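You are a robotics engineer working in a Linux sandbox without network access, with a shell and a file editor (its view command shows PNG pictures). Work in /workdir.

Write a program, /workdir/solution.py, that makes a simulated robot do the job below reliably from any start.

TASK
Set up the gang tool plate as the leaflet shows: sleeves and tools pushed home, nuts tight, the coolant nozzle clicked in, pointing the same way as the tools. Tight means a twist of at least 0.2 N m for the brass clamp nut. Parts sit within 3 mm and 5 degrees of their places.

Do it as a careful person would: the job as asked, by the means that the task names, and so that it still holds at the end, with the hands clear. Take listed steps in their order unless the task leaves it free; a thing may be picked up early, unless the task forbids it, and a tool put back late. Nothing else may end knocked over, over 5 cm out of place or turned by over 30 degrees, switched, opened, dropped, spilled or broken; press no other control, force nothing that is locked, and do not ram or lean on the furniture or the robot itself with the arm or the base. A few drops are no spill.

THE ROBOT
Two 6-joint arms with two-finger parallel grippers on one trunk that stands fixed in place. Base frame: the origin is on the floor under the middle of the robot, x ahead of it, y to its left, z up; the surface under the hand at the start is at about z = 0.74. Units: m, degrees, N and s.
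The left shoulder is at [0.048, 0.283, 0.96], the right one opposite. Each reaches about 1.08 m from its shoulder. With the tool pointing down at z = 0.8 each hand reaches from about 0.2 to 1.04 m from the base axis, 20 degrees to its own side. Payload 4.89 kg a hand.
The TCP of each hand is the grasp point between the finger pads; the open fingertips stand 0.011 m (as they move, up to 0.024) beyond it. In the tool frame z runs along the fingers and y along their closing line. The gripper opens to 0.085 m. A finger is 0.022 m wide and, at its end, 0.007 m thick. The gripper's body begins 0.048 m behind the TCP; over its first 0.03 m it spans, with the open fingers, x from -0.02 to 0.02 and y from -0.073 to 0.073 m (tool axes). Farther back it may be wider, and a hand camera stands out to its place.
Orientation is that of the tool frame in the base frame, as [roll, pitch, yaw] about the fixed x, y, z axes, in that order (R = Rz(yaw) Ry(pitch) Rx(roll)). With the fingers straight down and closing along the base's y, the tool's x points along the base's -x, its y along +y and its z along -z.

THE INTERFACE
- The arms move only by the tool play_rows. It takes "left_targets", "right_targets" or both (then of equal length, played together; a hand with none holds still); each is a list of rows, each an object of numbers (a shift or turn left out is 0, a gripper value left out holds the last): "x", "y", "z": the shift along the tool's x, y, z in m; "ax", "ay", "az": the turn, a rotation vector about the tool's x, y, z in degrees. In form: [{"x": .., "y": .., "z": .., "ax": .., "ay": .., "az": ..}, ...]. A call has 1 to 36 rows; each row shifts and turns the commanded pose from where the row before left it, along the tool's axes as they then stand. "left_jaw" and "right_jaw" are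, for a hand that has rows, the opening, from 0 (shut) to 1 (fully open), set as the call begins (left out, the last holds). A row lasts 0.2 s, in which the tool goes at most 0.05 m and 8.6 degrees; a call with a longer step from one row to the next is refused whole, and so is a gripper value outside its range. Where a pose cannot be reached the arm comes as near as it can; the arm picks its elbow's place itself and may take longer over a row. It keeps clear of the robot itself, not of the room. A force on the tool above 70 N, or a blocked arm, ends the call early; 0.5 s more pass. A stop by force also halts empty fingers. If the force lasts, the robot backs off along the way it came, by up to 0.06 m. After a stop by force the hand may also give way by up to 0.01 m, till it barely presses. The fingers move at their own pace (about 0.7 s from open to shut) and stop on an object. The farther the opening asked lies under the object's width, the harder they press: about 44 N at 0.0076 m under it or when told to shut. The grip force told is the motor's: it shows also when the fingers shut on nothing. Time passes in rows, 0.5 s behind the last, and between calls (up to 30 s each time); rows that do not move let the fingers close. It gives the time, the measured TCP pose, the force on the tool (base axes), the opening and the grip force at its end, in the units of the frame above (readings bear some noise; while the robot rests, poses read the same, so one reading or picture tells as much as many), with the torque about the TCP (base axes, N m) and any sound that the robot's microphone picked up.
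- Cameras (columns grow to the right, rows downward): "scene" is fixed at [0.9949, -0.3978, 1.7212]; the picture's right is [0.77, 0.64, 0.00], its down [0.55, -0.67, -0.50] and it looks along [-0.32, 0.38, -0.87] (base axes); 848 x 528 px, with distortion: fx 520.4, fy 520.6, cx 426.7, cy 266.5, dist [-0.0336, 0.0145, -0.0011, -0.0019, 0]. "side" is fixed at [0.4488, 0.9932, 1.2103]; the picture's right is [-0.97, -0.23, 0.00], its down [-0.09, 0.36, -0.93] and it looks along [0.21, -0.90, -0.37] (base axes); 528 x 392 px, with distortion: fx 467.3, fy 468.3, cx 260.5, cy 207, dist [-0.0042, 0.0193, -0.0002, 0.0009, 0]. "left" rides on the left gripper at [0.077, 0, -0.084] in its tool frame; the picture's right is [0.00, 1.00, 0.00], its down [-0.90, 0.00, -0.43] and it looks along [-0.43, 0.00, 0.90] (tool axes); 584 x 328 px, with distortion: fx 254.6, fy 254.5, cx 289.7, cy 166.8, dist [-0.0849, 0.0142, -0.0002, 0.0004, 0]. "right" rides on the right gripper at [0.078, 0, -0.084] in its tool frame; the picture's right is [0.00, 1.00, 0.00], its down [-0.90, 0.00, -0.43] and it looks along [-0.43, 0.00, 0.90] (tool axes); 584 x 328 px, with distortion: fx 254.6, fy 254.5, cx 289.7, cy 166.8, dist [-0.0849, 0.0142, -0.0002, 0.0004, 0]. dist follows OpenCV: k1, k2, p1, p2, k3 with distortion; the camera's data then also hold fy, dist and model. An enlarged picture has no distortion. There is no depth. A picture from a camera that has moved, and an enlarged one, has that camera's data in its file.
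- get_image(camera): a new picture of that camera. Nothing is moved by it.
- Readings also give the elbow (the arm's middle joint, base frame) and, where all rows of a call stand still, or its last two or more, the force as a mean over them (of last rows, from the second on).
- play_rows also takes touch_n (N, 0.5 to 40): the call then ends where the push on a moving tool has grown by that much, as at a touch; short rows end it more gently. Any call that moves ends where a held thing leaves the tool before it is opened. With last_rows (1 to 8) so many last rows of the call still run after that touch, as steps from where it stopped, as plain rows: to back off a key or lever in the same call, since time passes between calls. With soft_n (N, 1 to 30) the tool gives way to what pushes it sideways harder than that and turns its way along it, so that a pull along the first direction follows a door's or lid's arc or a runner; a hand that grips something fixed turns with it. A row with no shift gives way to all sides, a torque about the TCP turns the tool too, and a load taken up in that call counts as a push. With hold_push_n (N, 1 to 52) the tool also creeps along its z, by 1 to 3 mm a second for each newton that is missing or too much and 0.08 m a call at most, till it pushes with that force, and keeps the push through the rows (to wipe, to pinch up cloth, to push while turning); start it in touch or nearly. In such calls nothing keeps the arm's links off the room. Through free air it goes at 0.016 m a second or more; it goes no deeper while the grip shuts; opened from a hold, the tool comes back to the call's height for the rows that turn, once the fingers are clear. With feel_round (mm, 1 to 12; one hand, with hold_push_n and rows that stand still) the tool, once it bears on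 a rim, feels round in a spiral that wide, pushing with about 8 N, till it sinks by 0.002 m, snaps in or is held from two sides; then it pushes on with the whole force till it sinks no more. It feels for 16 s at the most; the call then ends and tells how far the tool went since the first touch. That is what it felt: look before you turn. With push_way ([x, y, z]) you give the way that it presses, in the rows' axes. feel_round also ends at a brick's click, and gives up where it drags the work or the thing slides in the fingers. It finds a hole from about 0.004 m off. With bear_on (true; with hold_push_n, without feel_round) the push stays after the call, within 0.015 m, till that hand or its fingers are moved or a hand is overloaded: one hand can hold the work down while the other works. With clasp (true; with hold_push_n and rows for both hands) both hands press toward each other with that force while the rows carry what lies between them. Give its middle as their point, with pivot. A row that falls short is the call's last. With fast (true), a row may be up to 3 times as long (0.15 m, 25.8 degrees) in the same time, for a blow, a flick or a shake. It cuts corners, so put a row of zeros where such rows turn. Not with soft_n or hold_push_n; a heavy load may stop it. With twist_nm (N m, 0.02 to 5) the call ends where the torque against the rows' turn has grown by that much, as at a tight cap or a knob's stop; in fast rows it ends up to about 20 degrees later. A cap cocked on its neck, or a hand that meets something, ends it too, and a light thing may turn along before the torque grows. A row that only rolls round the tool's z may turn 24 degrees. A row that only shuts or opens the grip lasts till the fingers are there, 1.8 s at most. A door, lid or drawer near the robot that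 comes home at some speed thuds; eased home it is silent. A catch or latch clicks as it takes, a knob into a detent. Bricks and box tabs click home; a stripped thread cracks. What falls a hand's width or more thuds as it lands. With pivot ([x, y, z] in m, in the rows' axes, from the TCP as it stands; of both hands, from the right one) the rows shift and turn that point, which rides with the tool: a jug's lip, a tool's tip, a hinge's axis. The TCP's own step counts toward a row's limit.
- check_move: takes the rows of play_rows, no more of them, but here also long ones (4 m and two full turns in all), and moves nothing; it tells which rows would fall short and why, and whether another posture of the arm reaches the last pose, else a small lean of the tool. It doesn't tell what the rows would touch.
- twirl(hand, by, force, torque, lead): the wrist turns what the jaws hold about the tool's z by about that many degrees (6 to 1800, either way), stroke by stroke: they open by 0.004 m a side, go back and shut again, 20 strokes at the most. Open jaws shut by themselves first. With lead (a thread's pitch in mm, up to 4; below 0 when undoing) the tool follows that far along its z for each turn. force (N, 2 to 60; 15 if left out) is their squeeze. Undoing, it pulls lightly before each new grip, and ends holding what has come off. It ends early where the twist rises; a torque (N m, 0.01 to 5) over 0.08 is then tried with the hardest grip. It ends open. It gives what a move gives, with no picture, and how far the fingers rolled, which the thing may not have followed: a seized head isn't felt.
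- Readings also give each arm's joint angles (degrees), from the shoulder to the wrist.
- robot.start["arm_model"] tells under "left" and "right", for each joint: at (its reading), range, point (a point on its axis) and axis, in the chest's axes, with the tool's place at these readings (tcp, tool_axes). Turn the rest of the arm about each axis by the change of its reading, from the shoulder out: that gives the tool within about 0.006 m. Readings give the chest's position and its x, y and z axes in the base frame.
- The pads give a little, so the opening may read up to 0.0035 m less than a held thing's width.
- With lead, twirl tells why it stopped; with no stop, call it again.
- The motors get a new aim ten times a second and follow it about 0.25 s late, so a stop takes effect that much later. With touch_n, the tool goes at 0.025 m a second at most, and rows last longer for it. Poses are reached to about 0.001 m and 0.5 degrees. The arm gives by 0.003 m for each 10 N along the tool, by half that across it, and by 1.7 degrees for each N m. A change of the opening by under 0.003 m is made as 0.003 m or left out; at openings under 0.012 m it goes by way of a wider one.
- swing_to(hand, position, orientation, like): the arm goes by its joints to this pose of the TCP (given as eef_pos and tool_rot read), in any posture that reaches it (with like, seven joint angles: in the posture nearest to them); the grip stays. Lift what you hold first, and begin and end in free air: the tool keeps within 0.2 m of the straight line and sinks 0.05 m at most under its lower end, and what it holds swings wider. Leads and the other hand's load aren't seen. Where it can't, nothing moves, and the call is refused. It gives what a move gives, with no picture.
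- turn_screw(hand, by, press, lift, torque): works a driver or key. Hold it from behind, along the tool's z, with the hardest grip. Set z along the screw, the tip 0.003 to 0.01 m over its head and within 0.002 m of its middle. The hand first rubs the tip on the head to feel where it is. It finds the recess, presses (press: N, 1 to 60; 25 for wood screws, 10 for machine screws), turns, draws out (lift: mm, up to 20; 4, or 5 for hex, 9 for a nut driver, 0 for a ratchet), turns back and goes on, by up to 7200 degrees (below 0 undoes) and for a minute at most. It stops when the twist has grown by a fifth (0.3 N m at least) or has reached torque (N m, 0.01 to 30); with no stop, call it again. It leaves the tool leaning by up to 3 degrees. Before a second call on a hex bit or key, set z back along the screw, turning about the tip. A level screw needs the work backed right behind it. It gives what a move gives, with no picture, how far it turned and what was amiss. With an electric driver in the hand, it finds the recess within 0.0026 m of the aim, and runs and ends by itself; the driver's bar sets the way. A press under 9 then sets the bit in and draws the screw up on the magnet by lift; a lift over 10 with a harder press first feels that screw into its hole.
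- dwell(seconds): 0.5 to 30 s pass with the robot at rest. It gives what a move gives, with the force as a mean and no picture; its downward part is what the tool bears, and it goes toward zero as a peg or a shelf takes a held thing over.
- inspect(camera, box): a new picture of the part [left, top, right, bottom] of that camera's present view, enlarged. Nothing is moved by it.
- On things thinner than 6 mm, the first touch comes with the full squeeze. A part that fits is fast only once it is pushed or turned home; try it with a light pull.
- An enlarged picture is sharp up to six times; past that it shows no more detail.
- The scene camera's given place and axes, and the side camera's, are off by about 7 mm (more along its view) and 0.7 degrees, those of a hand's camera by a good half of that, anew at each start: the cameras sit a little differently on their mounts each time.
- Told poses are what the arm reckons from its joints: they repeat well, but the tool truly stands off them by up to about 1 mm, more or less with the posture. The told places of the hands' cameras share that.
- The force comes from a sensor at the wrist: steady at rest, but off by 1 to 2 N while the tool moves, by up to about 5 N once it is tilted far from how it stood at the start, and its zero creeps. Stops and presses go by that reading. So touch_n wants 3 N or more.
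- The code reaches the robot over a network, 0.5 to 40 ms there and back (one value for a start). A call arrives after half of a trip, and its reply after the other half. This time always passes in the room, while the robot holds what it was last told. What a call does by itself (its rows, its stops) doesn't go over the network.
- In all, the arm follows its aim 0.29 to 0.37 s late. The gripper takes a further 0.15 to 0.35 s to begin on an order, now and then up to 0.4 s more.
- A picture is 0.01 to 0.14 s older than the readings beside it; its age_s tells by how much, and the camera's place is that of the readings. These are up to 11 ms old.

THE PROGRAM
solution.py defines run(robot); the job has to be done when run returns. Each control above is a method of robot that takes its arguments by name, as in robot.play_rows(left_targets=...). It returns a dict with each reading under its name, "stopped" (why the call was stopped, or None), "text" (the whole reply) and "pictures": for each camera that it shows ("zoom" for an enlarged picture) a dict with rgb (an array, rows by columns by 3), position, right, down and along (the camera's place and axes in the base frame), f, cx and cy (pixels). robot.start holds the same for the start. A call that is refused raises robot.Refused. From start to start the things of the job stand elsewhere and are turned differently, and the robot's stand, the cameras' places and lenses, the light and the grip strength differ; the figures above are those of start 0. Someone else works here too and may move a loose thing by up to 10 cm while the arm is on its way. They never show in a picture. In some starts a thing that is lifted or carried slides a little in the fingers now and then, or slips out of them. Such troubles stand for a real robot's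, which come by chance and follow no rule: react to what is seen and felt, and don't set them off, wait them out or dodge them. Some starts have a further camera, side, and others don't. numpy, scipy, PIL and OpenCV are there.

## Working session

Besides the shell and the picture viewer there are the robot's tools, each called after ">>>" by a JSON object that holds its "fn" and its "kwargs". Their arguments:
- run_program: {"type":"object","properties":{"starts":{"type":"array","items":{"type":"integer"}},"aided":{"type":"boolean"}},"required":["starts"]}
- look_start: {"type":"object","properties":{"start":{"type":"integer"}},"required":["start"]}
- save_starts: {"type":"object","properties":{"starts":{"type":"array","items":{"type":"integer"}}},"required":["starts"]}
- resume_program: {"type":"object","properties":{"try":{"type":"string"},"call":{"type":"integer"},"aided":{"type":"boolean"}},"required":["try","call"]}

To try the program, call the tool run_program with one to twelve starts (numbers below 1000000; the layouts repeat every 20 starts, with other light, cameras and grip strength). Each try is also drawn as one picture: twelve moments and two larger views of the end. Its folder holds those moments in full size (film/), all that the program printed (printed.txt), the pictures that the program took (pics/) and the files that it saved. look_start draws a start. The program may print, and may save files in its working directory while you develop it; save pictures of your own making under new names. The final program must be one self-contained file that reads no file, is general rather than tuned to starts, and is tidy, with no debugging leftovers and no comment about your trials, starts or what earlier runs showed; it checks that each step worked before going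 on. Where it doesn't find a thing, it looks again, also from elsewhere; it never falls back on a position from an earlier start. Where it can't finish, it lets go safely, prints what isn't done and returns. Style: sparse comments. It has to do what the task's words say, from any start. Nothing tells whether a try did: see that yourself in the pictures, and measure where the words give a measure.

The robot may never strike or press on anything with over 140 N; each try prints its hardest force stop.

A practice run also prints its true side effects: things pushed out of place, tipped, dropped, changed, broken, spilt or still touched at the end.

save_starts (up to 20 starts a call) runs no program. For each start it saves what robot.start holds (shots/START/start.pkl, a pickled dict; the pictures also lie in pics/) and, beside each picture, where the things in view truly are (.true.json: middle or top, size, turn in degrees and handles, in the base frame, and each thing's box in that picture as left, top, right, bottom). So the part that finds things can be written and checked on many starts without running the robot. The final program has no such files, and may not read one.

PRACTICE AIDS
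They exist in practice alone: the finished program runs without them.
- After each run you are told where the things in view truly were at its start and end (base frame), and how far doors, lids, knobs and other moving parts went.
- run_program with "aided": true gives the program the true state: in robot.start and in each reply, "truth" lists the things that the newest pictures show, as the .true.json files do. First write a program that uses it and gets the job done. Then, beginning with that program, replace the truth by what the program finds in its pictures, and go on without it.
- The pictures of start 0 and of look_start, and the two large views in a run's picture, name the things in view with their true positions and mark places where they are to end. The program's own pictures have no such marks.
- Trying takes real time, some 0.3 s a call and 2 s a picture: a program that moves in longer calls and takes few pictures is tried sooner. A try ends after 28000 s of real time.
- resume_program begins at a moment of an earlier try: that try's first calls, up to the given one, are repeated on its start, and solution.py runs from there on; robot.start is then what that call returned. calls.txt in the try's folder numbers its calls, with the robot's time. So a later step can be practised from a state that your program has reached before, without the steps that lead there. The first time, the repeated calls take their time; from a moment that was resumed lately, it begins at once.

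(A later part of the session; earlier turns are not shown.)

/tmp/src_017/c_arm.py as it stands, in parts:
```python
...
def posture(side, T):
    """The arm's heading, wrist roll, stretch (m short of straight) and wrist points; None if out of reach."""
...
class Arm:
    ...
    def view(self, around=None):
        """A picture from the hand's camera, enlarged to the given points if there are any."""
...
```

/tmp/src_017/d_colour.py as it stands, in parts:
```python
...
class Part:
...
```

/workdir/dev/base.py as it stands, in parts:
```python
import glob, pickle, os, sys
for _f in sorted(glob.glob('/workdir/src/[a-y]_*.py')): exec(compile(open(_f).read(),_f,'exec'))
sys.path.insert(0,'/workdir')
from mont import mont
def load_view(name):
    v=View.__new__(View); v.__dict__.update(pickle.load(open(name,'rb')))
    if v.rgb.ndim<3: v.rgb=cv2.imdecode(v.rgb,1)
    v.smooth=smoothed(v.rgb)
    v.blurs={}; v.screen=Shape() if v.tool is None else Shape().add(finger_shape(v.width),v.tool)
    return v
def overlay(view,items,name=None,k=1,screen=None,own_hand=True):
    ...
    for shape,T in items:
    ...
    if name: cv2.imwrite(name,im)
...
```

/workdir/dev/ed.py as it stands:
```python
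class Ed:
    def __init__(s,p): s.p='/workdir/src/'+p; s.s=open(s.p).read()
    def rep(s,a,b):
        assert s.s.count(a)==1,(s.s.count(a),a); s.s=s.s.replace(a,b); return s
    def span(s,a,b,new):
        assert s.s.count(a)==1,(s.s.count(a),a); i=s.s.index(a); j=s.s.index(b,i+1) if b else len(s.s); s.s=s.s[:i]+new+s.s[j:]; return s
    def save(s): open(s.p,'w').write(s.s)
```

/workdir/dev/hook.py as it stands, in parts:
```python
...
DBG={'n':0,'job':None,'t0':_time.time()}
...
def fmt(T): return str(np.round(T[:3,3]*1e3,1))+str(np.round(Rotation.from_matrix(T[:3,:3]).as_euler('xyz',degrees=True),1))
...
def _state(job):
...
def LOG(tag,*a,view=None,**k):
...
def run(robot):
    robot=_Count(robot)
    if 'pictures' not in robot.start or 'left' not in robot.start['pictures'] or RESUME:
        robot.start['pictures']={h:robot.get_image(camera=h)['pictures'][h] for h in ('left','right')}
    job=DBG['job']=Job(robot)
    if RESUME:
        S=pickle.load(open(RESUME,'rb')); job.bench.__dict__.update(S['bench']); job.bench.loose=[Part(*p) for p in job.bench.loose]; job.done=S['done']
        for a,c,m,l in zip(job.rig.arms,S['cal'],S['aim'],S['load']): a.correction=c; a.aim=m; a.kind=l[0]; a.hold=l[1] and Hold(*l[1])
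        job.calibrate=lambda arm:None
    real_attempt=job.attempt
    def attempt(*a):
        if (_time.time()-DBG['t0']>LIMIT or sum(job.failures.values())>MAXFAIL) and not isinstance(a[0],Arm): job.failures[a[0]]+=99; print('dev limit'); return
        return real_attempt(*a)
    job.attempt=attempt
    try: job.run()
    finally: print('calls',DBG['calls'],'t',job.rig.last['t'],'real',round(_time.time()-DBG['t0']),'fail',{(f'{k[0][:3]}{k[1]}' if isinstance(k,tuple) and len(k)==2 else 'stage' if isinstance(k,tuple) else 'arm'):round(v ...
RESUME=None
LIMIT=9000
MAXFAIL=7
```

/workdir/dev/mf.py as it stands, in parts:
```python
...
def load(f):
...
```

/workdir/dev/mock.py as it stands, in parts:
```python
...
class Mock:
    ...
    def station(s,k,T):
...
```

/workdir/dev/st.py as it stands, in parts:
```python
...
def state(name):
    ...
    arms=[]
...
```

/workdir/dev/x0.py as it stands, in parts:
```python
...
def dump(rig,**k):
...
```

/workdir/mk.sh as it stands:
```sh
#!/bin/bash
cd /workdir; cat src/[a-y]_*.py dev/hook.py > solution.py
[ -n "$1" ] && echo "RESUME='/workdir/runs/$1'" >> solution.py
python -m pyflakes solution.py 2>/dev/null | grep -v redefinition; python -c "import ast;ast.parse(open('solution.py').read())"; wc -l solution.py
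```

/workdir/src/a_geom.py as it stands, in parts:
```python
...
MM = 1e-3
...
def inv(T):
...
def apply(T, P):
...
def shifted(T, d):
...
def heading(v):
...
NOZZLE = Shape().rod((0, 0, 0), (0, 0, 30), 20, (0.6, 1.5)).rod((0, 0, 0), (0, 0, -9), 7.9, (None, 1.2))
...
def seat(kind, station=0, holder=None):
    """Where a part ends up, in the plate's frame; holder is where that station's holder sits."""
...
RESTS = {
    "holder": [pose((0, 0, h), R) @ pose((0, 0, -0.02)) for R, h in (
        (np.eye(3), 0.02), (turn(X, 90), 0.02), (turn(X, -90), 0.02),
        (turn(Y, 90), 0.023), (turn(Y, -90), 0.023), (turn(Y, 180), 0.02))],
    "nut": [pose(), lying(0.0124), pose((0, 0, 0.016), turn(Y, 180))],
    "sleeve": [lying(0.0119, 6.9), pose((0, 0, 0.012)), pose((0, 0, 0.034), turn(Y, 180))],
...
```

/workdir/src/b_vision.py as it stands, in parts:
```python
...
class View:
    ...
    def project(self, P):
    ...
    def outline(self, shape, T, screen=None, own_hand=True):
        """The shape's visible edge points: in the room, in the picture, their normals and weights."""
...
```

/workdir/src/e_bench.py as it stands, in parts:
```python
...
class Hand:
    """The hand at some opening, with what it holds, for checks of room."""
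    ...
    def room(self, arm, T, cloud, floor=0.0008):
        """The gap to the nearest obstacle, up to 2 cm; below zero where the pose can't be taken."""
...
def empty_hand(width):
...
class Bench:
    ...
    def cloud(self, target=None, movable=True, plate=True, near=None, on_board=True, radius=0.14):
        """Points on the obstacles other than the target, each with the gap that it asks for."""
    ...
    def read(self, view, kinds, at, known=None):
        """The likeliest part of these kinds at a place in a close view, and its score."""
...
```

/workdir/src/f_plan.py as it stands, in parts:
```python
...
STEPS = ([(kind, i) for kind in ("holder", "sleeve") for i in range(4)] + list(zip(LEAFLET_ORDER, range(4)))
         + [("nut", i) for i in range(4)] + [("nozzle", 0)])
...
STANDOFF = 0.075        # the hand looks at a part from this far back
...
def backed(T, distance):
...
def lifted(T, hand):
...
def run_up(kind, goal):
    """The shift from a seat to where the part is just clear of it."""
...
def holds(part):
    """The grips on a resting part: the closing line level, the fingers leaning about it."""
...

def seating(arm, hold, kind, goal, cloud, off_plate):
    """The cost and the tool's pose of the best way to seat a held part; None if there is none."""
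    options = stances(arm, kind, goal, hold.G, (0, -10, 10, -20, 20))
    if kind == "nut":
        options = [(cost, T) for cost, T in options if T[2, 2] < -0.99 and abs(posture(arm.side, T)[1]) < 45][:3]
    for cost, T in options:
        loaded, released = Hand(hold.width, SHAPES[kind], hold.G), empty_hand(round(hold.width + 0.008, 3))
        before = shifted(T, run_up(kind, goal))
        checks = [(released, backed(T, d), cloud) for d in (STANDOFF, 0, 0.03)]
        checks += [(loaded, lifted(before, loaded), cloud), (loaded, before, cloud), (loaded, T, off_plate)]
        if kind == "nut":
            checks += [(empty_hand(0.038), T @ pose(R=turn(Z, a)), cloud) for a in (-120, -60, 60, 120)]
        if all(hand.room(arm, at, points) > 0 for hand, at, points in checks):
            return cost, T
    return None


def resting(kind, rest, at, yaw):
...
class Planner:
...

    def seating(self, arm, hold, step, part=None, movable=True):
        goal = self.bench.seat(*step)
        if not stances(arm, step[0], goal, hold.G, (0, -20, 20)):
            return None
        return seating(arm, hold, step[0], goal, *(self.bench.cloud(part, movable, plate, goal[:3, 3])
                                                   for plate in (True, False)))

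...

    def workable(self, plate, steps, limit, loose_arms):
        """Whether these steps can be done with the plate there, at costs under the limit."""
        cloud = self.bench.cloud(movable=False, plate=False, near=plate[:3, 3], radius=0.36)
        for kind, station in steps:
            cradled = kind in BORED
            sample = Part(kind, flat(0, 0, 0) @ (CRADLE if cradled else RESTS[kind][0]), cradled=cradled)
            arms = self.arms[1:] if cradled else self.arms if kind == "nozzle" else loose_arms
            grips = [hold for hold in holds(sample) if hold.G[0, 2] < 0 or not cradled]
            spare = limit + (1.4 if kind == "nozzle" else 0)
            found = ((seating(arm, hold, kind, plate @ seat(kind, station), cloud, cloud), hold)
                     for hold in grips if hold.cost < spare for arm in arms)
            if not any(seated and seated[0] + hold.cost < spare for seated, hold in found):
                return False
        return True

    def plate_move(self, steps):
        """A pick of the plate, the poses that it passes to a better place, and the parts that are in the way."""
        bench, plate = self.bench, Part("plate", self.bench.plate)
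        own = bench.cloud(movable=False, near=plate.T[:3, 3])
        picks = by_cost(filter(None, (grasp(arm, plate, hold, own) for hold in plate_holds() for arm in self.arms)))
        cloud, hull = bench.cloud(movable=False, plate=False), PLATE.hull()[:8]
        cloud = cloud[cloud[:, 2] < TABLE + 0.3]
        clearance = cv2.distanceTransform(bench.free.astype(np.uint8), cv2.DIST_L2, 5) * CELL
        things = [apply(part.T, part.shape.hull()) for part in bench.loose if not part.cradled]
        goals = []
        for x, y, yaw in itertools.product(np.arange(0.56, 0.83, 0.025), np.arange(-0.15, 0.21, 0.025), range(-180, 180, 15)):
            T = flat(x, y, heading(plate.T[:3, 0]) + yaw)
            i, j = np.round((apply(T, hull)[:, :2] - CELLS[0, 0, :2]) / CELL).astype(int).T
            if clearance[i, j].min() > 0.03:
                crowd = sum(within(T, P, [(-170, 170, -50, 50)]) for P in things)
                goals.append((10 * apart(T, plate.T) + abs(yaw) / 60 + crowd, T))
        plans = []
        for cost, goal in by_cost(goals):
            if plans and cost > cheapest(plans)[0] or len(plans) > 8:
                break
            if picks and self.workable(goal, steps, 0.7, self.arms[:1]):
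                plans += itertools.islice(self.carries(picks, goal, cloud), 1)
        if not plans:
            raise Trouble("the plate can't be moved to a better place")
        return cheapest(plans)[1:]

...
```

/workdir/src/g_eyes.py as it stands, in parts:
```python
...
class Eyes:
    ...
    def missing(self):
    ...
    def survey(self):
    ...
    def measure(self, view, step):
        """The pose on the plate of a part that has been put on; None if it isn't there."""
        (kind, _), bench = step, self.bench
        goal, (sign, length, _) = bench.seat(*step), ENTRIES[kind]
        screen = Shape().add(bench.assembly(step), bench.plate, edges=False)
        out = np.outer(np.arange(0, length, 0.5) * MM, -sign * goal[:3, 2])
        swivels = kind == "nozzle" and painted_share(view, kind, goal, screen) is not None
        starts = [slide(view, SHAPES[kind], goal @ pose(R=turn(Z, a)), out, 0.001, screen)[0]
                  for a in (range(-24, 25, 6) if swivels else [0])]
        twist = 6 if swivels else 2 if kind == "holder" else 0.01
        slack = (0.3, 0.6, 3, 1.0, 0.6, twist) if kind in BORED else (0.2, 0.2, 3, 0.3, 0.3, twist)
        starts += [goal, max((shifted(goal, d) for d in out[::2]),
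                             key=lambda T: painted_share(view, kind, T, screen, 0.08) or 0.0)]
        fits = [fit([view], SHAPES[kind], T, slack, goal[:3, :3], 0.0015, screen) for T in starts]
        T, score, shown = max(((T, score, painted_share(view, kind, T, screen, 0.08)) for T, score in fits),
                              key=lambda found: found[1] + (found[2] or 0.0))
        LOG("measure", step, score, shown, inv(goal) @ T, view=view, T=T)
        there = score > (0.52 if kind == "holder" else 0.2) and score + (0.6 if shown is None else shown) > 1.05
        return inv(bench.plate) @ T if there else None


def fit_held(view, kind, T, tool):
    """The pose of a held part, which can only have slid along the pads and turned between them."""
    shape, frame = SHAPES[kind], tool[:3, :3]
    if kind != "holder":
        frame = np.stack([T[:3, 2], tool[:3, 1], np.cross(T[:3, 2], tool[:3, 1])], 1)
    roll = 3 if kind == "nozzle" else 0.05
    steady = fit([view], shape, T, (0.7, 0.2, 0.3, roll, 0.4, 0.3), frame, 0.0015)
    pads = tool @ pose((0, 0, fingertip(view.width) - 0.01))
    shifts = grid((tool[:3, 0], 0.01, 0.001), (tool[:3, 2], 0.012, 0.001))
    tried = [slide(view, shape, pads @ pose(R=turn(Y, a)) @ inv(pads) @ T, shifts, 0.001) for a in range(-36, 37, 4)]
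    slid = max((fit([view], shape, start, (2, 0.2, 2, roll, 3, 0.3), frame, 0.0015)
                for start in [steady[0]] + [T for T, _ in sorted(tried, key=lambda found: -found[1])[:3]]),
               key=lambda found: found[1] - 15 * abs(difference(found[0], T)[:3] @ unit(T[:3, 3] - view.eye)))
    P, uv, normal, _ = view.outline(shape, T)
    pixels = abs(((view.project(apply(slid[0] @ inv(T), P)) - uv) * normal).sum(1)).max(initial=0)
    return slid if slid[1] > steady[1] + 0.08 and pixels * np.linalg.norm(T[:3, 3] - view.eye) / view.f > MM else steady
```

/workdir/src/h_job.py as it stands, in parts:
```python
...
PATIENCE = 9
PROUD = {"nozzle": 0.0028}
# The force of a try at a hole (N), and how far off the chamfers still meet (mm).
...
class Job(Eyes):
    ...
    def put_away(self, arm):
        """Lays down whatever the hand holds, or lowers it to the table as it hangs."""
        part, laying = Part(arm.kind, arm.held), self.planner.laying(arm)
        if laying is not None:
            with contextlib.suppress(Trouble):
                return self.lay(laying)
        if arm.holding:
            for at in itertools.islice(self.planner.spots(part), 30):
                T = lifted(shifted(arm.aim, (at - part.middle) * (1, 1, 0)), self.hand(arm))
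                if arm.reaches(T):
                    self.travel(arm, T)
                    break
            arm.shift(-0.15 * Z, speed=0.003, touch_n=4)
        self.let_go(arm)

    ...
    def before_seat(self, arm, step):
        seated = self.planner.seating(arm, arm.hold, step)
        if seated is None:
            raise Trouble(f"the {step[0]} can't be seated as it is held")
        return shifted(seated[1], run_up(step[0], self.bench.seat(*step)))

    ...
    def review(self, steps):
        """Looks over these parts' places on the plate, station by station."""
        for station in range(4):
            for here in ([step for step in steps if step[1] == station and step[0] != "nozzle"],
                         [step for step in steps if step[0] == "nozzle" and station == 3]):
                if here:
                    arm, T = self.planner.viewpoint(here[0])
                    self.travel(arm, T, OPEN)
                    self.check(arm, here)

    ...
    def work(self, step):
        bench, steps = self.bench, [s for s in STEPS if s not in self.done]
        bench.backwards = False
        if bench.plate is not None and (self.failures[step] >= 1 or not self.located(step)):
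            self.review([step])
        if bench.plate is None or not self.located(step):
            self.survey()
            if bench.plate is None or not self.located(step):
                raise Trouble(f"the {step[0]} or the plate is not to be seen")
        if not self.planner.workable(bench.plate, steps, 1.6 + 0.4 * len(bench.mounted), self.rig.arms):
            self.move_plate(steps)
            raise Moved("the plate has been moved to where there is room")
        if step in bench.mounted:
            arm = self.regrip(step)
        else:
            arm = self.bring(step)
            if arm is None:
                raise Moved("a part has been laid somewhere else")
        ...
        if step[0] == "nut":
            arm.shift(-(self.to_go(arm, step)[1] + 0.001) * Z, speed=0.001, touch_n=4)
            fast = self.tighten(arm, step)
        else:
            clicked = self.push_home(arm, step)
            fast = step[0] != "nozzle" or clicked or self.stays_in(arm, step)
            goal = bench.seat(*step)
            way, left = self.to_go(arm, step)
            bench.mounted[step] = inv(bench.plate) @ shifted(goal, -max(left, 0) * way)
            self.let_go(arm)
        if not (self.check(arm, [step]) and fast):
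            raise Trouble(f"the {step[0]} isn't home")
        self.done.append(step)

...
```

```bash
cd /workdir && cat > /tmp/e.py <<'E'
exec(open('/workdir/dev/ed.py').read())
e=Ed('g_eyes.py')
e.span('''    P, uv, normal, _ = view.outline(shape, T)
''',None,'''    P, uv, normal, _ = view.outline(shape, steady[0])
    pixels = ((view.project(apply(slid[0] @ inv(steady[0]), P)) - uv) * normal).sum(1)
    moved = np.linalg.norm(pixels) / np.sqrt(len(P) + 1) * np.linalg.norm(T[:3, 3] - view.eye) / view.f
    return slid if slid[1] > steady[1] + 0.08 and moved > 0.0006 else steady
''')
e.rep('''        there = score > (0.52 if kind == "holder" else 0.2) and score + (0.6 if shown is None else shown) > 1.05
''','''        score += 0.2 * (step in bench.mounted)
        there = score > (0.52 if kind == "holder" else 0.3) and score + (0.6 if shown is None else shown) > 1.05
''')
e.save()
e=Ed('h_job.py')
e.rep('PROUD = {"nozzle": 0.0028}','PROUD = {"nozzle": 0.0028, "holder": 0.0028}')
e.rep('''            bench.mounted[step] = inv(bench.plate) @ shifted(goal, -max(left, 0) * way)
''','''            if arm.holding:
                bench.mounted[step] = inv(bench.plate) @ shifted(goal, -max(left, 0) * way)
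''')
e.rep('''        """Looks over these parts' places on the plate, station by station."""
''','''        """Looks over these parts' places on the plate, station by station."""
        steps = [step for step in steps if step[0] != "holder" or step not in self.done]
''')
e.save()
E
python /tmp/e.py; export OMP_NUM_THREADS=1; (timeout 560 python dev/mock.py 14 0 0 0 > /tmp/m14 2>&1 & timeout 560 python dev/mock.py 3 1 0 0 > /tmp/m12 2>&1; wait); cat /tmp/m14 /tmp/m12; ./mk.sh
```

```text
The gang tool plate is set up.
calls 599 t 1072.0000000000084 real 145 fail {'hol0': 0.3, 'stage': 0.5}
layout 14 on 17 {}
dev limit
Not done: nozzle 1
calls 733 t 1201.2000000000182 real 195 fail {'hol0': 0.3, 'stage': 0.5, 'nut0': 4, 'noz0': 101.3}
layout 3 on 16 {'hit c446': 1, 'hit c459': 1, 'hit c498': 1, 'hit c511': 1}
2277 solution.py
```

```bash
cd /workdir && grep -n -E "trouble|moved|survey|plate_move|detour" v/mock3/log.txt | cut -c1-190; awk '{for(i=1;i<=2;i++) if($i~/^c[0-9]+$/){c=substr($i,2)+0}; if(c>=440&&c<=452)print}' v/mock3/log.txt | cut -c1-170; grep nozzle v/mock3/log.txt | head -5 | cut -c1-170
```

```text
24:018,019,020,021,022,023,024,025,026,027,028,029 c87 t31 survey {} [830.3 151.2 740. ][  0.    0.  -95.9] [1001.6  150.   740. ][-0.  0. -0.]
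25:    c87 t31 plate_move left [760. 150. 740.][  0.    0.  -65.9] []
31:    c101 t45 moved ('holder', 0) the plate has been moved to where there is room
200:    c440 t369 plate_move left [760. 150. 740.][  0.    0.  -80.8] []
204:    c447 t376 trouble ('nut', 0) the fingers didn't close on the plate
207:    c453 t380 plate_move left [760. 150. 740.][  0.    0.  -80.8] []
211:    c460 t387 trouble ('nut', 0) the fingers didn't close on the plate
212:128,129,130,131,132,133,134,135,136,137,138,139 c489 t406 survey {} [760.2 150.7 740. ][  0.    0.  -65.9] [1001.5  150.   740. ][-0.  0.  0.]
215:    c492 t411 plate_move left [760. 150. 740.][  0.    0.  -80.7] []
219:    c499 t418 trouble ('nut', 0) the fingers didn't close on the plate
222:    c505 t422 plate_move left [760. 150. 740.][  0.    0.  -80.8] []
226:    c512 t429 trouble ('nut', 0) the fingers didn't close on the plate
305:    c643 t1106 detour ('nozzle', 0) nozzle left [537.4 410.2 750. ][90.  8. 30.]
311:    c661 t1125 moved ('nozzle', 0) a part has been laid somewhere else
319:    c676 t1148 trouble ('nozzle', 0) the nozzle can't be seated as it is held
330:    c699 t1173 trouble ('nozzle', 0) the nozzle can't be seated as it is held
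332:211,212,213,214,215,216,217,218,219,220,221,222 c732 t1199 survey {} [760.1 150.3 740. ][  0.    0.  -65.9] [1001.6  149.9  740. ][-0.  0.  0.]
121 c440 t369 plate 0.728 [0.1 0.1 0. ][ 0.  0. -0.]
122 c440 t369 measure ('sleeve', 3) 0.801 0.992 [0.  0.  0.2][ 0. -0. -0.]
123 c440 t369 measure ('green', 3) 0.619 0.997 [-0.   0.  -0.3][0.  0.1 0. ]
    c440 t369 plate_move left [760. 150. 740.][  0.    0.  -80.8] []
124 c442 t372 plate 0.848 [-0.2 -0.2  0. ][ 0.  0. -0.]
    c445 t375 reach_in 2.22e-06 None
    c446 t376 closed plate 0.0395 [0.1 0.  0. ][-0. -0.  0.]
    c447 t376 trouble ('nut', 0) the fingers didn't close on the plate
001 c48 t17 identify ['nozzle', 'blue'] [0.603 0.441 0.755] nozzle[670.3 428.7 750.1][  91.6    8.1 -106.5]0.74 0.876
016 c73 t22 identify ['nozzle', 'blue'] [ 0.698 -0.385  0.755] blue[ 693.5 -368.4  770. ][  0.5  90.  -22.5]C 0.857
    c643 t1106 detour ('nozzle', 0) nozzle left [537.4 410.2 750. ][90.  8. 30.]
196 c645 t1112 identify ['nozzle'] [0.607 0.44  0.747] nozzle[670.2 428.7 750.1][  90.1    8.2 -106.7]0.74 0.78
197 c649 t1112 near nozzle 0.761 [ 0.  -0.1  0.1][-0.1 -0.4 -0.1]
```

```bash
cd /workdir && cat dev/st.py; ls v/mock3/state*; cat > /tmp/a.py <<'E'
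exec(open('/workdir/dev/st.py').read())
bench,pl,arms=state('/workdir/v/mock3/state_643.pkl')
goal=bench.seat('nozzle',0); print(fmt(goal))
sample=resting('nozzle',RESTS['nozzle'][0],(0,0),0)
cl=bench.cloud(None,False,True,goal[:3,3]); off=bench.cloud(None,False,False,goal[:3,3])
for h in holds(sample):
  for arm in arms:
    T=goal@inv(h.G)
    if T[2,2]<-0.5:
        p=posture(arm.side,T)
        loaded,rel=Hand(h.width,NOZZLE,h.G),empty_hand(h.width+.008); b=shifted(T,run_up('nozzle',goal))
        r=[rel.room(arm,backed(T,d),cl) for d in (STANDOFF,0,.03)]+[loaded.room(arm,lifted(b,loaded),cl),loaded.room(arm,b,cl),loaded.room(arm,T,off)]
        print(arm.name,round(h.cost,2),h.width,fmt(T),p and np.round(p[:3],3),(np.array(r)*1e3).round(1))
E
python /tmp/a.py
```

```text
exec(open('/workdir/dev/sh.py').read())
def state(name):
    S=pickle.load(open('/workdir/runs/'+name,'rb')); b=Bench(); b.__dict__.update(S['bench']); b.loose=[Part(*p) for p in b.loose]
    arms=[]
    for n,m in zip(('left','right'),S['aim']):
        a=Arm.__new__(Arm); a.name=n; a.side=1 if n=='left' else -1; a.aim=m; a.kind=a.hold=None; arms.append(a)
    return b,Planner(b,arms),arms
v/mock3/state_101.pkl
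v/mock3/state_122.pkl
v/mock3/state_143.pkl
v/mock3/state_164.pkl
v/mock3/state_185.pkl
v/mock3/state_217.pkl
v/mock3/state_247.pkl
v/mock3/state_278.pkl
v/mock3/state_309.pkl
v/mock3/state_340.pkl
v/mock3/state_370.pkl
v/mock3/state_401.pkl
v/mock3/state_440.pkl
v/mock3/state_447.pkl
v/mock3/state_453.pkl
v/mock3/state_460.pkl
v/mock3/state_489.pkl
v/mock3/state_492.pkl
v/mock3/state_499.pkl
v/mock3/state_505.pkl
v/mock3/state_512.pkl
v/mock3/state_518.pkl
v/mock3/state_548.pkl
v/mock3/state_579.pkl
v/mock3/state_611.pkl
v/mock3/state_643.pkl
v/mock3/state_661.pkl
v/mock3/state_676.pkl
v/mock3/state_686.pkl
v/mock3/state_699.pkl
v/mock3/state_732.pkl
v/mock3/state_87.pklTraceback (most recent call last):
  File "/tmp/a.py", line 2, in <module>
    bench,pl,arms=state('/workdir/v/mock3/state_643.pkl')
                  ~~~~~^^^^^^^^^^^^^^^^^^^^^^^^^^^^^^^^^^
  File "<string>", line 3, in state
FileNotFoundError: [Errno 2] No such file or directory: '/workdir/runs//workdir/v/mock3/state_643.pkl'
```

```bash
cd /workdir && sed -i "s#open('/workdir/runs/'+name,'rb')#open(os.path.join('/workdir/runs',name),'rb')#" dev/st.py && python /tmp/a.py;  awk '{for(i=1;i<=2;i++) if($i~/^c[0-9]+$/){c=substr($i,2)+0}; if(c>=661&&c<=677)print}' v/mock3/log.txt | cut -c1-170
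```

```text
[826.1  31.3 756. ][   0.     0.  -155.8]
left 0.75 0.02 [834.7  17.5 781.7][180.   60.  -57.8] None [-1000. -1000. -1000. -1000. -1000. -1000.]
right 0.75 0.02 [834.7  17.5 781.7][180.   60.  -57.8] None [-1000. -1000. -1000. -1000. -1000. -1000.]
left 1.12 0.02 [834.1  18.6 785.2][180.   45.  -57.8] None [-1000. -1000. -1000. -1000. -1000. -1000.]
right 1.12 0.02 [834.1  18.6 785.2][180.   45.  -57.8] [ 10.318 119.538   0.006] [-1000.      5.7 -1000.  -1000.      3.7    20. ]
left 1.3 0.02 [833.5  19.6 786.7][180.   38.  -57.8] None [-1000. -1000. -1000. -1000. -1000. -1000.]
right 1.3 0.02 [833.5  19.6 786.7][180.   38.  -57.8] [ 11.699 115.329   0.014] [-1000.      6.5    20.     20.      3.7    20. ]
left 1.35 0.02 [834.7  17.5 781.7][180.  -60.  122.2] None [-1000. -1000. -1000. -1000. -1000. -1000.]
right 1.35 0.02 [834.7  17.5 781.7][180.  -60.  122.2] None [-1000. -1000. -1000. -1000. -1000. -1000.]
left 1.45 0.02 [832.8  20.6 787.7][180.   32.  -57.8] None [-1000. -1000. -1000. -1000. -1000. -1000.]
right 1.45 0.02 [832.8  20.6 787.7][180.   32.  -57.8] [ 13.022 112.247   0.019] [20.   7.2 20.  20.   3.7 20. ]
    c661 t1125 moved ('nozzle', 0) a part has been laid somewhere else
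    c661 t1125 pick ('nozzle', 0) right 2.18
199 c664 t1132 identify ['nozzle'] [0.575 0.358 0.749] nozzle[537.3 410.1 750.2][91.3  8.  30.2]0.74 0.893
200 c668 t1133 near nozzle 0.886 [ 0.  -0.   0.1][0.2 0.1 0.1]
    c671 t1136 reach_in 4.13e-05 None
    c672 t1136 closed nozzle 0.0195 [ 0.1 -0.   0. ][ 0.   0.1 -0. ]
201 c676 t1148 held nozzle 0.712 [-0.1  0.  -0.2][ 0.  0. -0.]
202 c676 t1148 plate 0.818 [ 0.5 -0.6  0. ][0. 0. 0.]
    c676 t1148 trouble ('nozzle', 0) the nozzle can't be seated as it is held
```

```bash
cd /workdir && cat > /tmp/e.py <<'E'
exec(open('/workdir/dev/ed.py').read())
e=Ed('f_plan.py')
e.rep('''def seating(arm, hold, kind, goal, cloud, off_plate):
    """The cost and the tool's pose of the best way to seat a held part; None if there is none."""
''','''def seating(arm, hold, kind, goal, cloud, off_plate, care):
    """The cost and the tool's pose of the best way to seat a held part, or None; care widens the margins."""
''')
e.rep('''        if all(hand.room(arm, at, points) > 0 for hand, at, points in checks):
''','''        if all(hand.room(arm, at, points) > (care - 1) * MM and posture(arm.side, at)[2] > 0.01 * care
               for hand, at, points in checks):
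''')
e.rep('''    def seating(self, arm, hold, step, part=None, movable=True):''','''    def seating(self, arm, hold, step, part=None, movable=True, care=1):''')
e.rep('''                                                   for plate in (True, False)))''','''                                                   for plate in (True, False)), care)''')
e.rep('''def workable(self, plate, steps, limit, loose_arms):''','''def workable(self, plate, steps, limit, care, loose_arms):''')
e.rep('''plate @ seat(kind, station), cloud, cloud), hold)''','''plate @ seat(kind, station), cloud, cloud, care), hold)''')
e.rep('self.workable(goal, steps, 0.7, self.arms[:1])','self.workable(goal, steps, 0.7, 3, self.arms[:1])')
e.save()
e=Ed('h_job.py')
e.rep('self.planner.seating(arm, arm.hold, step)','self.planner.seating(arm, arm.hold, step, care=0)')
e.rep('''        if not self.planner.workable(bench.plate, steps, 1.6 + 0.4 * len(bench.mounted), self.rig.arms):''',
'''        if not self.planner.workable(bench.plate, steps, *((6, 1) if bench.mounted else (1.6, 2)), self.rig.arms):''')
e.save()
E
python /tmp/e.py; cat dev/w1.py; ls runs | tr '\n' ' '; ls v | head -50 | tr '\n' ' '
```

```text
exec(open('/workdir/dev/sh.py').read())
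import re
def insertions(run):
    V=[];P=[]
    for l in open(f'/workdir/runs/{run}/log.txt'):
        m=re.search(r"^(\d+)? +c\d+ t\d+ (push|poke|pick|twirl|plate|trouble) (?:\('(\w+)', (\d)\) )?(.*)",l)
        if not m: continue
        if m[2] in('pick','trouble'): V=[];P=[];arm=m[5][0]
        elif m[2]=='plate':
            if P and P[-1][1][3]>3.5 and step[0]=='nut': yield step,arm,V,P; P=[]
            V=V+[int(m[1])]
        elif m[2]=='poke': P.append((V[-1],[float(x) for x in re.findall(r'-?\d+\.?\d*(?:e-?\d+)?',m[5])])); step=(m[3],int(m[4]))
        elif P: yield step,arm,V,P; P=[]
def bench_of(v):
    sc=v.extra['scene']; b=Bench(); b.plate=v.extra['T']; b.mounted=dict(sc['mounted']); b.loose=[Part(*p) for p in sc['loose']]
    for k,T in sc['held']: v.carries(SHAPES[k],T)
    return b
if __name__=='__main__':
  for run in sys.argv[1:]:
    out=[]
    for step,arm,V,P in insertions(run):
        if step[0] not in BORED: continue
        vs=[lv(run,n) for n in V[:2]]; bench_of(vs[0]); b=bench_of(vs[1]); bl=bench_of(lv(run,P[-1][0]))
        tip=np.array(ENTRIES[step[0]][2])*MM*(1,1,0)
        true=apply(bl.seat(*step),tip+np.array(P[-1][1][:3])*MM)
        T,s=fit(vs,b.assembly(),b.plate,(5,5,3,.1,.1,2),reach=0.002)
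        key=('holder',step[1]); H=b.plate@b.mounted[key]; sh=Shape().add(HOLDER,np.eye(4))
        if step[0]!='sleeve': sh.add(SLEEVE,inv(b.mounted[key])@b.mounted[('sleeve',step[1])])
        T2,s2=fit(vs,sh,H,(3,3,3,.1,.1,1),reach=0.002)
        g=inv(b.plate)@b.seat(*step)
        e1=apply(inv(T@g),true)*1e3; e2=apply(inv(T2@inv(b.mounted[key])@g),true)*1e3
        out.append('%s%d%s*%d (%.1f %.1f|%.1f %.1f|%.1f %.1f)'%(step[0][:2],step[1],arm,len(P),*P[-1][1][:2],*e1[:2],*e2[:2]))
    print(run[-2:],' '.join(out))
002_start14 003_start14 004_start14 005_start14 006_start14 007_start11 007_start13 007_start16 007_start17 007_start2 007_start7 008_start17 009_start17 010_start17 011_start17 012_start17 013_start1 013_start10 013_start13 013_start15 013_start3 014_start17 014_start3 015_start17 015_start3 015_start7 016_start12 016_start17 016_start3 016_start7 017_start20 017_start22 017_start24 017_start25 017_start28 017_start32 017_start34 017_start37 a.png b.png bench1.pkl bench10.pkl bench13.pkl bench15.pkl bench3.pkl c.png cal.pkl d.png mock12 mock14 mock17 mock3 o1.txt o2.txt prof 
```

```bash
cd /workdir && python - <<'E'
exec(open('/workdir/dev/ed.py').read())
e=Ed('h_job.py')
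e.rep('''        if not self.planner.workable(bench.plate, steps, *((6, 1) if bench.mounted else (1.6, 2)), self.rig.arms):''',
'''        limit, care = 1.6 + 0.4 * len(bench.mounted), 1 if bench.mounted else 2
        if not self.planner.workable(bench.plate, steps, limit, care, self.rig.arms):''')
e.save()
E
mkdir -p v/lay; cat > dev/lay.py <<'E'
src=open('/workdir/dev/mock.py').read(); exec(src[:src.index("if __name__=='__main__'")])
import time
for st in map(int,sys.argv[1:]):
    f=f'/workdir/v/lay/{st}.pkl'; LOG=lambda *a,**k:None; DBG['calls']=0
    m=Mock(st,0,0,0); job=Job(m)
    if not os.path.exists(f): job.survey(); pickle.dump(_state(job),open(f,'wb'))
    b=job.bench; b.__dict__.update(pickle.load(open(f,'rb'))['bench']); b.loose=[Part(*p) for p in b.loose]; t=time.time()
    P=lambda T:'(%d %d %d)'%(*T[:2,3]*1e3,heading(T[:3,0]))
    out=f'{st} {P(b.plate)} {dict(job.missing())}'
    if not job.planner.workable(b.plate,STEPS,1.6,2,job.rig.arms):
        try: pick,path,bl=job.planner.plate_move(STEPS); out+=f' -> {P(path[-1])} {pick.arm.name} {[p.kind for p in bl]}'
        except Trouble as e: out+=' '+str(e)
    print(out,'%.0fs'%(time.time()-t),flush=True)
E
export OMP_NUM_THREADS=1; (timeout 570 python dev/lay.py 0 1 2 3 4 5 6 7 8 9 > /tmp/l1 2>&1 & timeout 570 python dev/lay.py 10 11 12 13 14 15 16 17 18 19 > /tmp/l2 2>&1; wait); cat /tmp/l1 /tmp/l2
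```

```text
0 (759 13 70) {} -> (685 24 70) right [] 1s
1 (788 -53 -167) {} -> (735 -49 -152) right [] 3s
2 (605 28 172) {} 0s
3 (830 151 -95) {} -> (685 149 -95) left ['nut', 'nut'] 13s
4 (657 -7 -175) {} 0s
5 (684 -75 99) {} -> (685 -74 69) left [] 3s
6 (757 179 89) {} -> (710 124 44) left ['holder'] 16s
7 (758 30 -94) {} 0s
8 (761 133 -86) {} 0s
9 (773 -63 -100) {} 0s
10 (791 157 96) {} -> (660 199 36) left ['nut', 'holder'] 24s
11 (631 43 -31) {} -> (635 25 -46) left [] 6s
12 (740 21 18) {} -> (635 0 33) right [] 17s
13 (789 -24 178) {} -> (660 0 178) left [] 5s
14 (588 -136 -3) {} -> (560 -100 26) right [] 9s
15 (894 52 -93) {} -> (785 24 -108) left ['nut'] 9s
16 (523 164 -17) {} -> (560 175 -47) left [] 5s
17 (712 -35 -90) {} 0s
18 (769 72 -87) {} 0s
19 (810 -62 -92) {} 0s
```

```bash
cd /workdir && python - <<'E'
s=open('dev/hook.py').read()
s=s.replace("    real_attempt=job.attempt\n","""    if ONLY:
        job.done=[s for s in STEPS if s[0] not in ONLY]; rv=job.review; job.review=lambda steps:rv([s for s in steps if s[0] in ONLY])
    real_attempt=job.attempt
""").replace("RESUME=None\n","RESUME=ONLY=None\n")
open('dev/hook.py','w').write(s)
E
./mk.sh; echo "ONLY=('nozzle',); MAXFAIL=4; print(os.getcwd())" >> solution.py
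```

```text
2281 solution.py
```

>>> {"fn": "run_program", "kwargs": {"starts": [0,34,21,23,26,33]}}

```text
start 0: the program ran to its end; ended at 148 s after 99 calls; force stops 0; side effects: none; picture: runs/018_start0/film.png
truly, at the start (base frame, m): gang tool plate middle [0.76, 0.013, 0.775], turned 70.0 degrees; split tool holder middle [0.776, 0.276, 0.76], turned 31.0 degrees; bronze reducing sleeve middle [0.75, -0.216, 0.77], turned -91.0 degrees; red bar stop middle [0.619, -0.326, 0.77], turned -91.0 degrees; split tool holder middle [0.523, 0.173, 0.76], turned -91.0 degrees; bronze reducing sleeve middle [0.749, -0.272, 0.77], turned -91.0 degrees; yellow center drill middle [0.622, -0.214, 0.77], turned -91.0 degrees; split tool holder middle [0.501, 0.364, 0.76], turned 135.0 degrees; bronze reducing sleeve middle [0.748, -0.328, 0.77], turned -91.0 degrees; blue twist drill middle [0.61, -0.382, 0.77], turned -91.0 degrees; split tool holder middle [0.89, 0.493, 0.76], turned 122.0 degrees; bronze reducing sleeve middle [0.748, -0.384, 0.77], turned -91.0 degrees; green countersink middle [0.62, -0.27, 0.77], turned -91.0 degrees; brass clamp nut middle [0.621, -0.149, 0.748], turned -86.0 degrees; brass clamp nut middle [0.892, 0.427, 0.748], turned 61.0 degrees; brass clamp nut middle [0.683, 0.274, 0.748], turned -33.0 degrees
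truly, at the end (base frame, m): gang tool plate middle [0.76, 0.013, 0.775], turned 70.0 degrees; split tool holder middle [0.776, 0.276, 0.76], turned 31.0 degrees; bronze reducing sleeve middle [0.75, -0.216, 0.77], turned -91.0 degrees; red bar stop middle [0.619, -0.326, 0.77], turned -91.0 degrees; split tool holder middle [0.523, 0.173, 0.76], turned -91.0 degrees; bronze reducing sleeve middle [0.749, -0.272, 0.77], turned -91.0 degrees; yellow center drill middle [0.622, -0.214, 0.77], turned -91.0 degrees; split tool holder middle [0.501, 0.364, 0.76], turned 135.0 degrees; bronze reducing sleeve middle [0.748, -0.328, 0.77], turned -91.0 degrees; blue twist drill middle [0.61, -0.382, 0.77], turned -91.0 degrees; split tool holder middle [0.89, 0.493, 0.76], turned 122.0 degrees; bronze reducing sleeve middle [0.748, -0.384, 0.77], turned -91.0 degrees; green countersink middle [0.62, -0.27, 0.77], turned -91.0 degrees; brass clamp nut middle [0.621, -0.149, 0.748], turned -86.0 degrees; brass clamp nut middle [0.892, 0.427, 0.748], turned 61.0 degrees; brass clamp nut middle [0.683, 0.274, 0.748], turned -33.0 degrees
/workdir/runs/018_start0
dev limit
Not done: nozzle 1
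calls 99 t 147.6 real 209 fail {'stage': 0.5, 'noz0': 103}

start 34: the program ran to its end; ended at 471 s after 320 calls; force stops 0; side effects: none; picture: runs/018_start34/film.png
truly, at the start (base frame, m): gang tool plate middle [0.589, -0.136, 0.775], turned -4.0 degrees; split tool holder middle [0.828, 0.372, 0.76], turned 4.0 degrees; bronze reducing sleeve middle [0.72, -0.277, 0.77], turned -100.0 degrees; red bar stop middle [0.574, -0.366, 0.77], turned -100.0 degrees; split tool holder middle [0.606, 0.024, 0.76], turned -99.0 degrees; bronze reducing sleeve middle [0.71, -0.332, 0.77], turned -100.0 degrees; yellow center drill middle [0.594, -0.256, 0.77], turned -100.0 degrees; split tool holder middle [0.448, 0.096, 0.76], turned -32.0 degrees; bronze reducing sleeve middle [0.701, -0.388, 0.77], turned -100.0 degrees; blue twist drill middle [0.555, -0.42, 0.77], turned -100.0 degrees; split tool holder middle [0.737, 0.06, 0.76], turned 9.0 degrees; bronze reducing sleeve middle [0.691, -0.443, 0.77], turned -100.0 degrees; green countersink middle [0.584, -0.311, 0.77], turned -100.0 degrees; brass clamp nut middle [0.753, -0.069, 0.748], turned 14.0 degrees; brass clamp nut middle [0.824, 0.218, 0.748], turned 36.0 degrees; brass clamp nut middle [0.832, 0.077, 0.748], turned 53.0 degrees
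truly, at the end (base frame, m): gang tool plate middle [0.56, -0.126, 0.775], turned 26.0 degrees; split tool holder middle [0.828, 0.372, 0.76], turned 4.0 degrees; bronze reducing sleeve middle [0.72, -0.277, 0.77], turned -100.0 degrees; red bar stop middle [0.574, -0.366, 0.77], turned -100.0 degrees; split tool holder middle [0.606, 0.024, 0.76], turned -99.0 degrees; bronze reducing sleeve middle [0.71, -0.332, 0.77], turned -100.0 degrees; yellow center drill middle [0.594, -0.256, 0.77], turned -100.0 degrees; split tool holder middle [0.448, 0.096, 0.76], turned -32.0 degrees; bronze reducing sleeve middle [0.701, -0.388, 0.77], turned -100.0 degrees; blue twist drill middle [0.555, -0.42, 0.77], turned -100.0 degrees; split tool holder middle [0.737, 0.06, 0.76], turned 9.0 degrees; bronze reducing sleeve middle [0.691, -0.443, 0.77], turned -100.0 degrees; green countersink middle [0.584, -0.311, 0.77], turned -100.0 degrees; brass clamp nut middle [0.753, -0.069, 0.748], turned 14.0 degrees; brass clamp nut middle [0.824, 0.218, 0.748], turned 36.0 degrees; brass clamp nut middle [0.832, 0.077, 0.748], turned 53.0 degrees
/workdir/runs/018_start34
dev limit
Not done: nozzle 1
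calls 320 t 471.1 real 669 fail {'stage': 0.5, 'noz0': 103.3}

start 21: the program ran to its end; ended at 1362 s after 872 calls; force stops 0; side effects: none; picture: runs/018_start21/film.png
truly, at the start (base frame, m): gang tool plate middle [0.788, -0.054, 0.775], turned -167.0 degrees; split tool holder middle [0.83, 0.319, 0.76], turned 155.0 degrees; bronze reducing sleeve middle [0.867, -0.158, 0.77], turned -76.0 degrees; red bar stop middle [0.77, -0.298, 0.77], turned -76.0 degrees; split tool holder middle [0.775, 0.516, 0.76], turned 100.0 degrees; bronze reducing sleeve middle [0.881, -0.213, 0.77], turned -76.0 degrees; yellow center drill middle [0.744, -0.189, 0.77], turned -76.0 degrees; split tool holder middle [0.894, 0.09, 0.76], turned 63.0 degrees; bronze reducing sleeve middle [0.895, -0.267, 0.77], turned -76.0 degrees; blue twist drill middle [0.775, -0.355, 0.77], turned -76.0 degrees; split tool holder middle [0.753, 0.197, 0.76], turned 20.0 degrees; bronze reducing sleeve middle [0.908, -0.321, 0.77], turned -76.0 degrees; green countersink middle [0.756, -0.244, 0.77], turned -76.0 degrees; brass clamp nut middle [0.573, 0.458, 0.748], turned -30.0 degrees; brass clamp nut middle [0.62, 0.255, 0.748], turned -131.0 degrees; brass clamp nut middle [0.566, 0.089, 0.748], turned -94.0 degrees
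truly, at the end (base frame, m): gang tool plate middle [0.788, -0.053, 0.775], turned -167.0 degrees; split tool holder middle [0.83, 0.319, 0.76], turned 155.0 degrees; bronze reducing sleeve middle [0.867, -0.158, 0.77], turned -76.0 degrees; red bar stop middle [0.77, -0.298, 0.77], turned -76.0 degrees; split tool holder middle [0.775, 0.516, 0.76], turned 100.0 degrees; bronze reducing sleeve middle [0.881, -0.213, 0.77], turned -76.0 degrees; yellow center drill middle [0.744, -0.189, 0.77], turned -76.0 degrees; split tool holder middle [0.894, 0.09, 0.76], turned 63.0 degrees; bronze reducing sleeve middle [0.895, -0.267, 0.77], turned -76.0 degrees; blue twist drill middle [0.775, -0.355, 0.77], turned -76.0 degrees; split tool holder middle [0.753, 0.197, 0.76], turned 20.0 degrees; bronze reducing sleeve middle [0.908, -0.321, 0.77], turned -76.0 degrees; green countersink middle [0.756, -0.244, 0.77], turned -76.0 degrees; brass clamp nut middle [0.573, 0.458, 0.748], turned -30.0 degrees; brass clamp nut middle [0.62, 0.255, 0.748], turned -131.0 degrees; brass clamp nut middle [0.566, 0.089, 0.748], turned -94.0 degrees
/workdir/runs/018_start21
dev limit
Not done: nozzle 1
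calls 872 t 1361.7 real 2135 fail {'stage': 0.5, 'noz0': 103.3}

start 23: the program ran to its end; ended at 533 s after 337 calls; force stops 0; side effects: none; picture: runs/018_start23/film.png
truly, at the start (base frame, m): gang tool plate middle [0.831, 0.15, 0.775], turned -96.0 degrees; split tool holder middle [0.569, 0.144, 0.76], turned -25.0 degrees; bronze reducing sleeve middle [0.869, -0.26, 0.77], turned -113.0 degrees; red bar stop middle [0.706, -0.313, 0.77], turned -113.0 degrees; split tool holder middle [0.552, 0.237, 0.76], turned -170.0 degrees; bronze reducing sleeve middle [0.847, -0.312, 0.77], turned -113.0 degrees; yellow center drill middle [0.751, -0.21, 0.77], turned -113.0 degrees; split tool holder middle [0.941, 0.253, 0.76], turned 148.0 degrees; bronze reducing sleeve middle [0.825, -0.363, 0.77], turned -113.0 degrees; blue twist drill middle [0.676, -0.361, 0.77], turned -113.0 degrees; split tool holder middle [0.936, 0.182, 0.76], turned 75.0 degrees; bronze reducing sleeve middle [0.803, -0.415, 0.77], turned -113.0 degrees; green countersink middle [0.728, -0.261, 0.77], turned -113.0 degrees; brass clamp nut middle [0.962, 0.369, 0.748], turned 9.0 degrees; brass clamp nut middle [0.771, -0.058, 0.748], turned 101.0 degrees; brass clamp nut middle [0.691, 0.057, 0.748], turned -109.0 degrees
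truly, at the end (base frame, m): gang tool plate middle [0.831, 0.15, 0.775], turned -96.0 degrees; split tool holder middle [0.569, 0.144, 0.76], turned -25.0 degrees; bronze reducing sleeve middle [0.869, -0.26, 0.77], turned -113.0 degrees; red bar stop middle [0.706, -0.313, 0.77], turned -113.0 degrees; split tool holder middle [0.552, 0.237, 0.76], turned -170.0 degrees; bronze reducing sleeve middle [0.847, -0.312, 0.77], turned -113.0 degrees; yellow center drill middle [0.751, -0.21, 0.77], turned -113.0 degrees; split tool holder middle [0.941, 0.253, 0.76], turned 148.0 degrees; bronze reducing sleeve middle [0.825, -0.363, 0.77], turned -113.0 degrees; blue twist drill middle [0.676, -0.361, 0.77], turned -113.0 degrees; split tool holder middle [0.936, 0.182, 0.76], turned 75.0 degrees; bronze reducing sleeve middle [0.803, -0.415, 0.77], turned -113.0 degrees; green countersink middle [0.728, -0.261, 0.77], turned -113.0 degrees; brass clamp nut middle [0.962, 0.369, 0.748], turned 9.0 degrees; brass clamp nut middle [0.771, -0.058, 0.748], turned 101.0 degrees; brass clamp nut middle [0.691, 0.057, 0.748], turned -109.0 degrees
/workdir/runs/018_start23
The gang tool plate is set up.
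calls 337 t 532.8 real 773 fail {'stage': 0.5, 'noz0': 1.3}

start 26: the program ran to its end; ended at 1305 s after 806 calls; force stops 0; side effects: none; picture: runs/018_start26/film.png
truly, at the start (base frame, m): gang tool plate middle [0.757, 0.18, 0.775], turned 90.0 degrees; split tool holder middle [0.653, 0.075, 0.76], turned -42.0 degrees; bronze reducing sleeve middle [0.76, -0.118, 0.77], turned -72.0 degrees; red bar stop middle [0.671, -0.264, 0.77], turned -72.0 degrees; split tool holder middle [0.909, 0.49, 0.76], turned 84.0 degrees; bronze reducing sleeve middle [0.777, -0.171, 0.77], turned -72.0 degrees; yellow center drill middle [0.638, -0.156, 0.77], turned -72.0 degrees; split tool holder middle [0.65, 0.358, 0.76], turned -135.0 degrees; bronze reducing sleeve middle [0.794, -0.224, 0.77], turned -72.0 degrees; blue twist drill middle [0.679, -0.32, 0.77], turned -72.0 degrees; split tool holder middle [0.869, 0.118, 0.76], turned 123.0 degrees; bronze reducing sleeve middle [0.811, -0.278, 0.77], turned -72.0 degrees; green countersink middle [0.654, -0.21, 0.77], turned -72.0 degrees; brass clamp nut middle [0.766, -0.019, 0.748], turned 36.0 degrees; brass clamp nut middle [0.465, 0.334, 0.748], turned -127.0 degrees; brass clamp nut middle [0.511, 0.12, 0.748], turned 104.0 degrees
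truly, at the end (base frame, m): gang tool plate middle [0.756, 0.18, 0.775], turned 91.0 degrees; split tool holder middle [0.653, 0.075, 0.76], turned -42.0 degrees; bronze reducing sleeve middle [0.76, -0.118, 0.77], turned -72.0 degrees; red bar stop middle [0.671, -0.264, 0.77], turned -72.0 degrees; split tool holder middle [0.909, 0.49, 0.76], turned 84.0 degrees; bronze reducing sleeve middle [0.777, -0.171, 0.77], turned -72.0 degrees; yellow center drill middle [0.638, -0.156, 0.77], turned -72.0 degrees; split tool holder middle [0.65, 0.358, 0.76], turned -135.0 degrees; bronze reducing sleeve middle [0.794, -0.224, 0.77], turned -72.0 degrees; blue twist drill middle [0.679, -0.32, 0.77], turned -72.0 degrees; split tool holder middle [0.869, 0.118, 0.76], turned 123.0 degrees; bronze reducing sleeve middle [0.811, -0.278, 0.77], turned -72.0 degrees; green countersink middle [0.654, -0.21, 0.77], turned -72.0 degrees; brass clamp nut middle [0.766, -0.019, 0.748], turned 36.0 degrees; brass clamp nut middle [0.465, 0.334, 0.748], turned -127.0 degrees; brass clamp nut middle [0.511, 0.12, 0.748], turned 104.0 degrees
/workdir/runs/018_start26
dev limit
Not done: nozzle 1
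calls 806 t 1305.2 real 2031 fail {'stage': 0.5, 'noz0': 103}

start 33: the program ran to its end; ended at 128 s after 98 calls; force stops 0; side effects: none; picture: runs/018_start33/film.png
truly, at the start (base frame, m): gang tool plate middle [0.79, -0.024, 0.775], turned 178.0 degrees; split tool holder middle [0.888, 0.138, 0.76], turned -30.0 degrees; bronze reducing sleeve middle [0.824, -0.11, 0.77], turned -92.0 degrees; red bar stop middle [0.691, -0.217, 0.77], turned -92.0 degrees; split tool holder middle [0.707, 0.399, 0.76], turned 152.0 degrees; bronze reducing sleeve middle [0.822, -0.166, 0.77], turned -92.0 degrees; yellow center drill middle [0.697, -0.105, 0.77], turned -92.0 degrees; split tool holder middle [0.958, 0.36, 0.76], turned -18.0 degrees; bronze reducing sleeve middle [0.82, -0.222, 0.77], turned -92.0 degrees; blue twist drill middle [0.68, -0.273, 0.77], turned -92.0 degrees; split tool holder middle [0.758, 0.191, 0.76], turned -3.0 degrees; bronze reducing sleeve middle [0.818, -0.278, 0.77], turned -92.0 degrees; green countersink middle [0.694, -0.161, 0.77], turned -92.0 degrees; brass clamp nut middle [0.897, 0.237, 0.748], turned 146.0 degrees; brass clamp nut middle [0.712, 0.305, 0.748], turned 5.0 degrees; brass clamp nut middle [0.79, 0.078, 0.748], turned 44.0 degrees
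truly, at the end (base frame, m): gang tool plate middle [0.79, -0.024, 0.775], turned 178.0 degrees; split tool holder middle [0.888, 0.138, 0.76], turned -30.0 degrees; bronze reducing sleeve middle [0.824, -0.11, 0.77], turned -92.0 degrees; red bar stop middle [0.691, -0.217, 0.77], turned -92.0 degrees; split tool holder middle [0.707, 0.399, 0.76], turned 152.0 degrees; bronze reducing sleeve middle [0.822, -0.166, 0.77], turned -92.0 degrees; yellow center drill middle [0.697, -0.105, 0.77], turned -92.0 degrees; split tool holder middle [0.958, 0.36, 0.76], turned -18.0 degrees; bronze reducing sleeve middle [0.82, -0.222, 0.77], turned -92.0 degrees; blue twist drill middle [0.68, -0.273, 0.77], turned -92.0 degrees; split tool holder middle [0.758, 0.191, 0.76], turned -3.0 degrees; bronze reducing sleeve middle [0.818, -0.278, 0.77], turned -92.0 degrees; green countersink middle [0.694, -0.161, 0.77], turned -92.0 degrees; brass clamp nut middle [0.897, 0.237, 0.748], turned 146.0 degrees; brass clamp nut middle [0.712, 0.305, 0.748], turned 5.0 degrees; brass clamp nut middle [0.79, 0.078, 0.748], turned 44.0 degrees
/workdir/runs/018_start33
dev limit
Not done: nozzle 1
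calls 98 t 128.0 real 190 fail {'stage': 0.5, 'noz0': 103}
```

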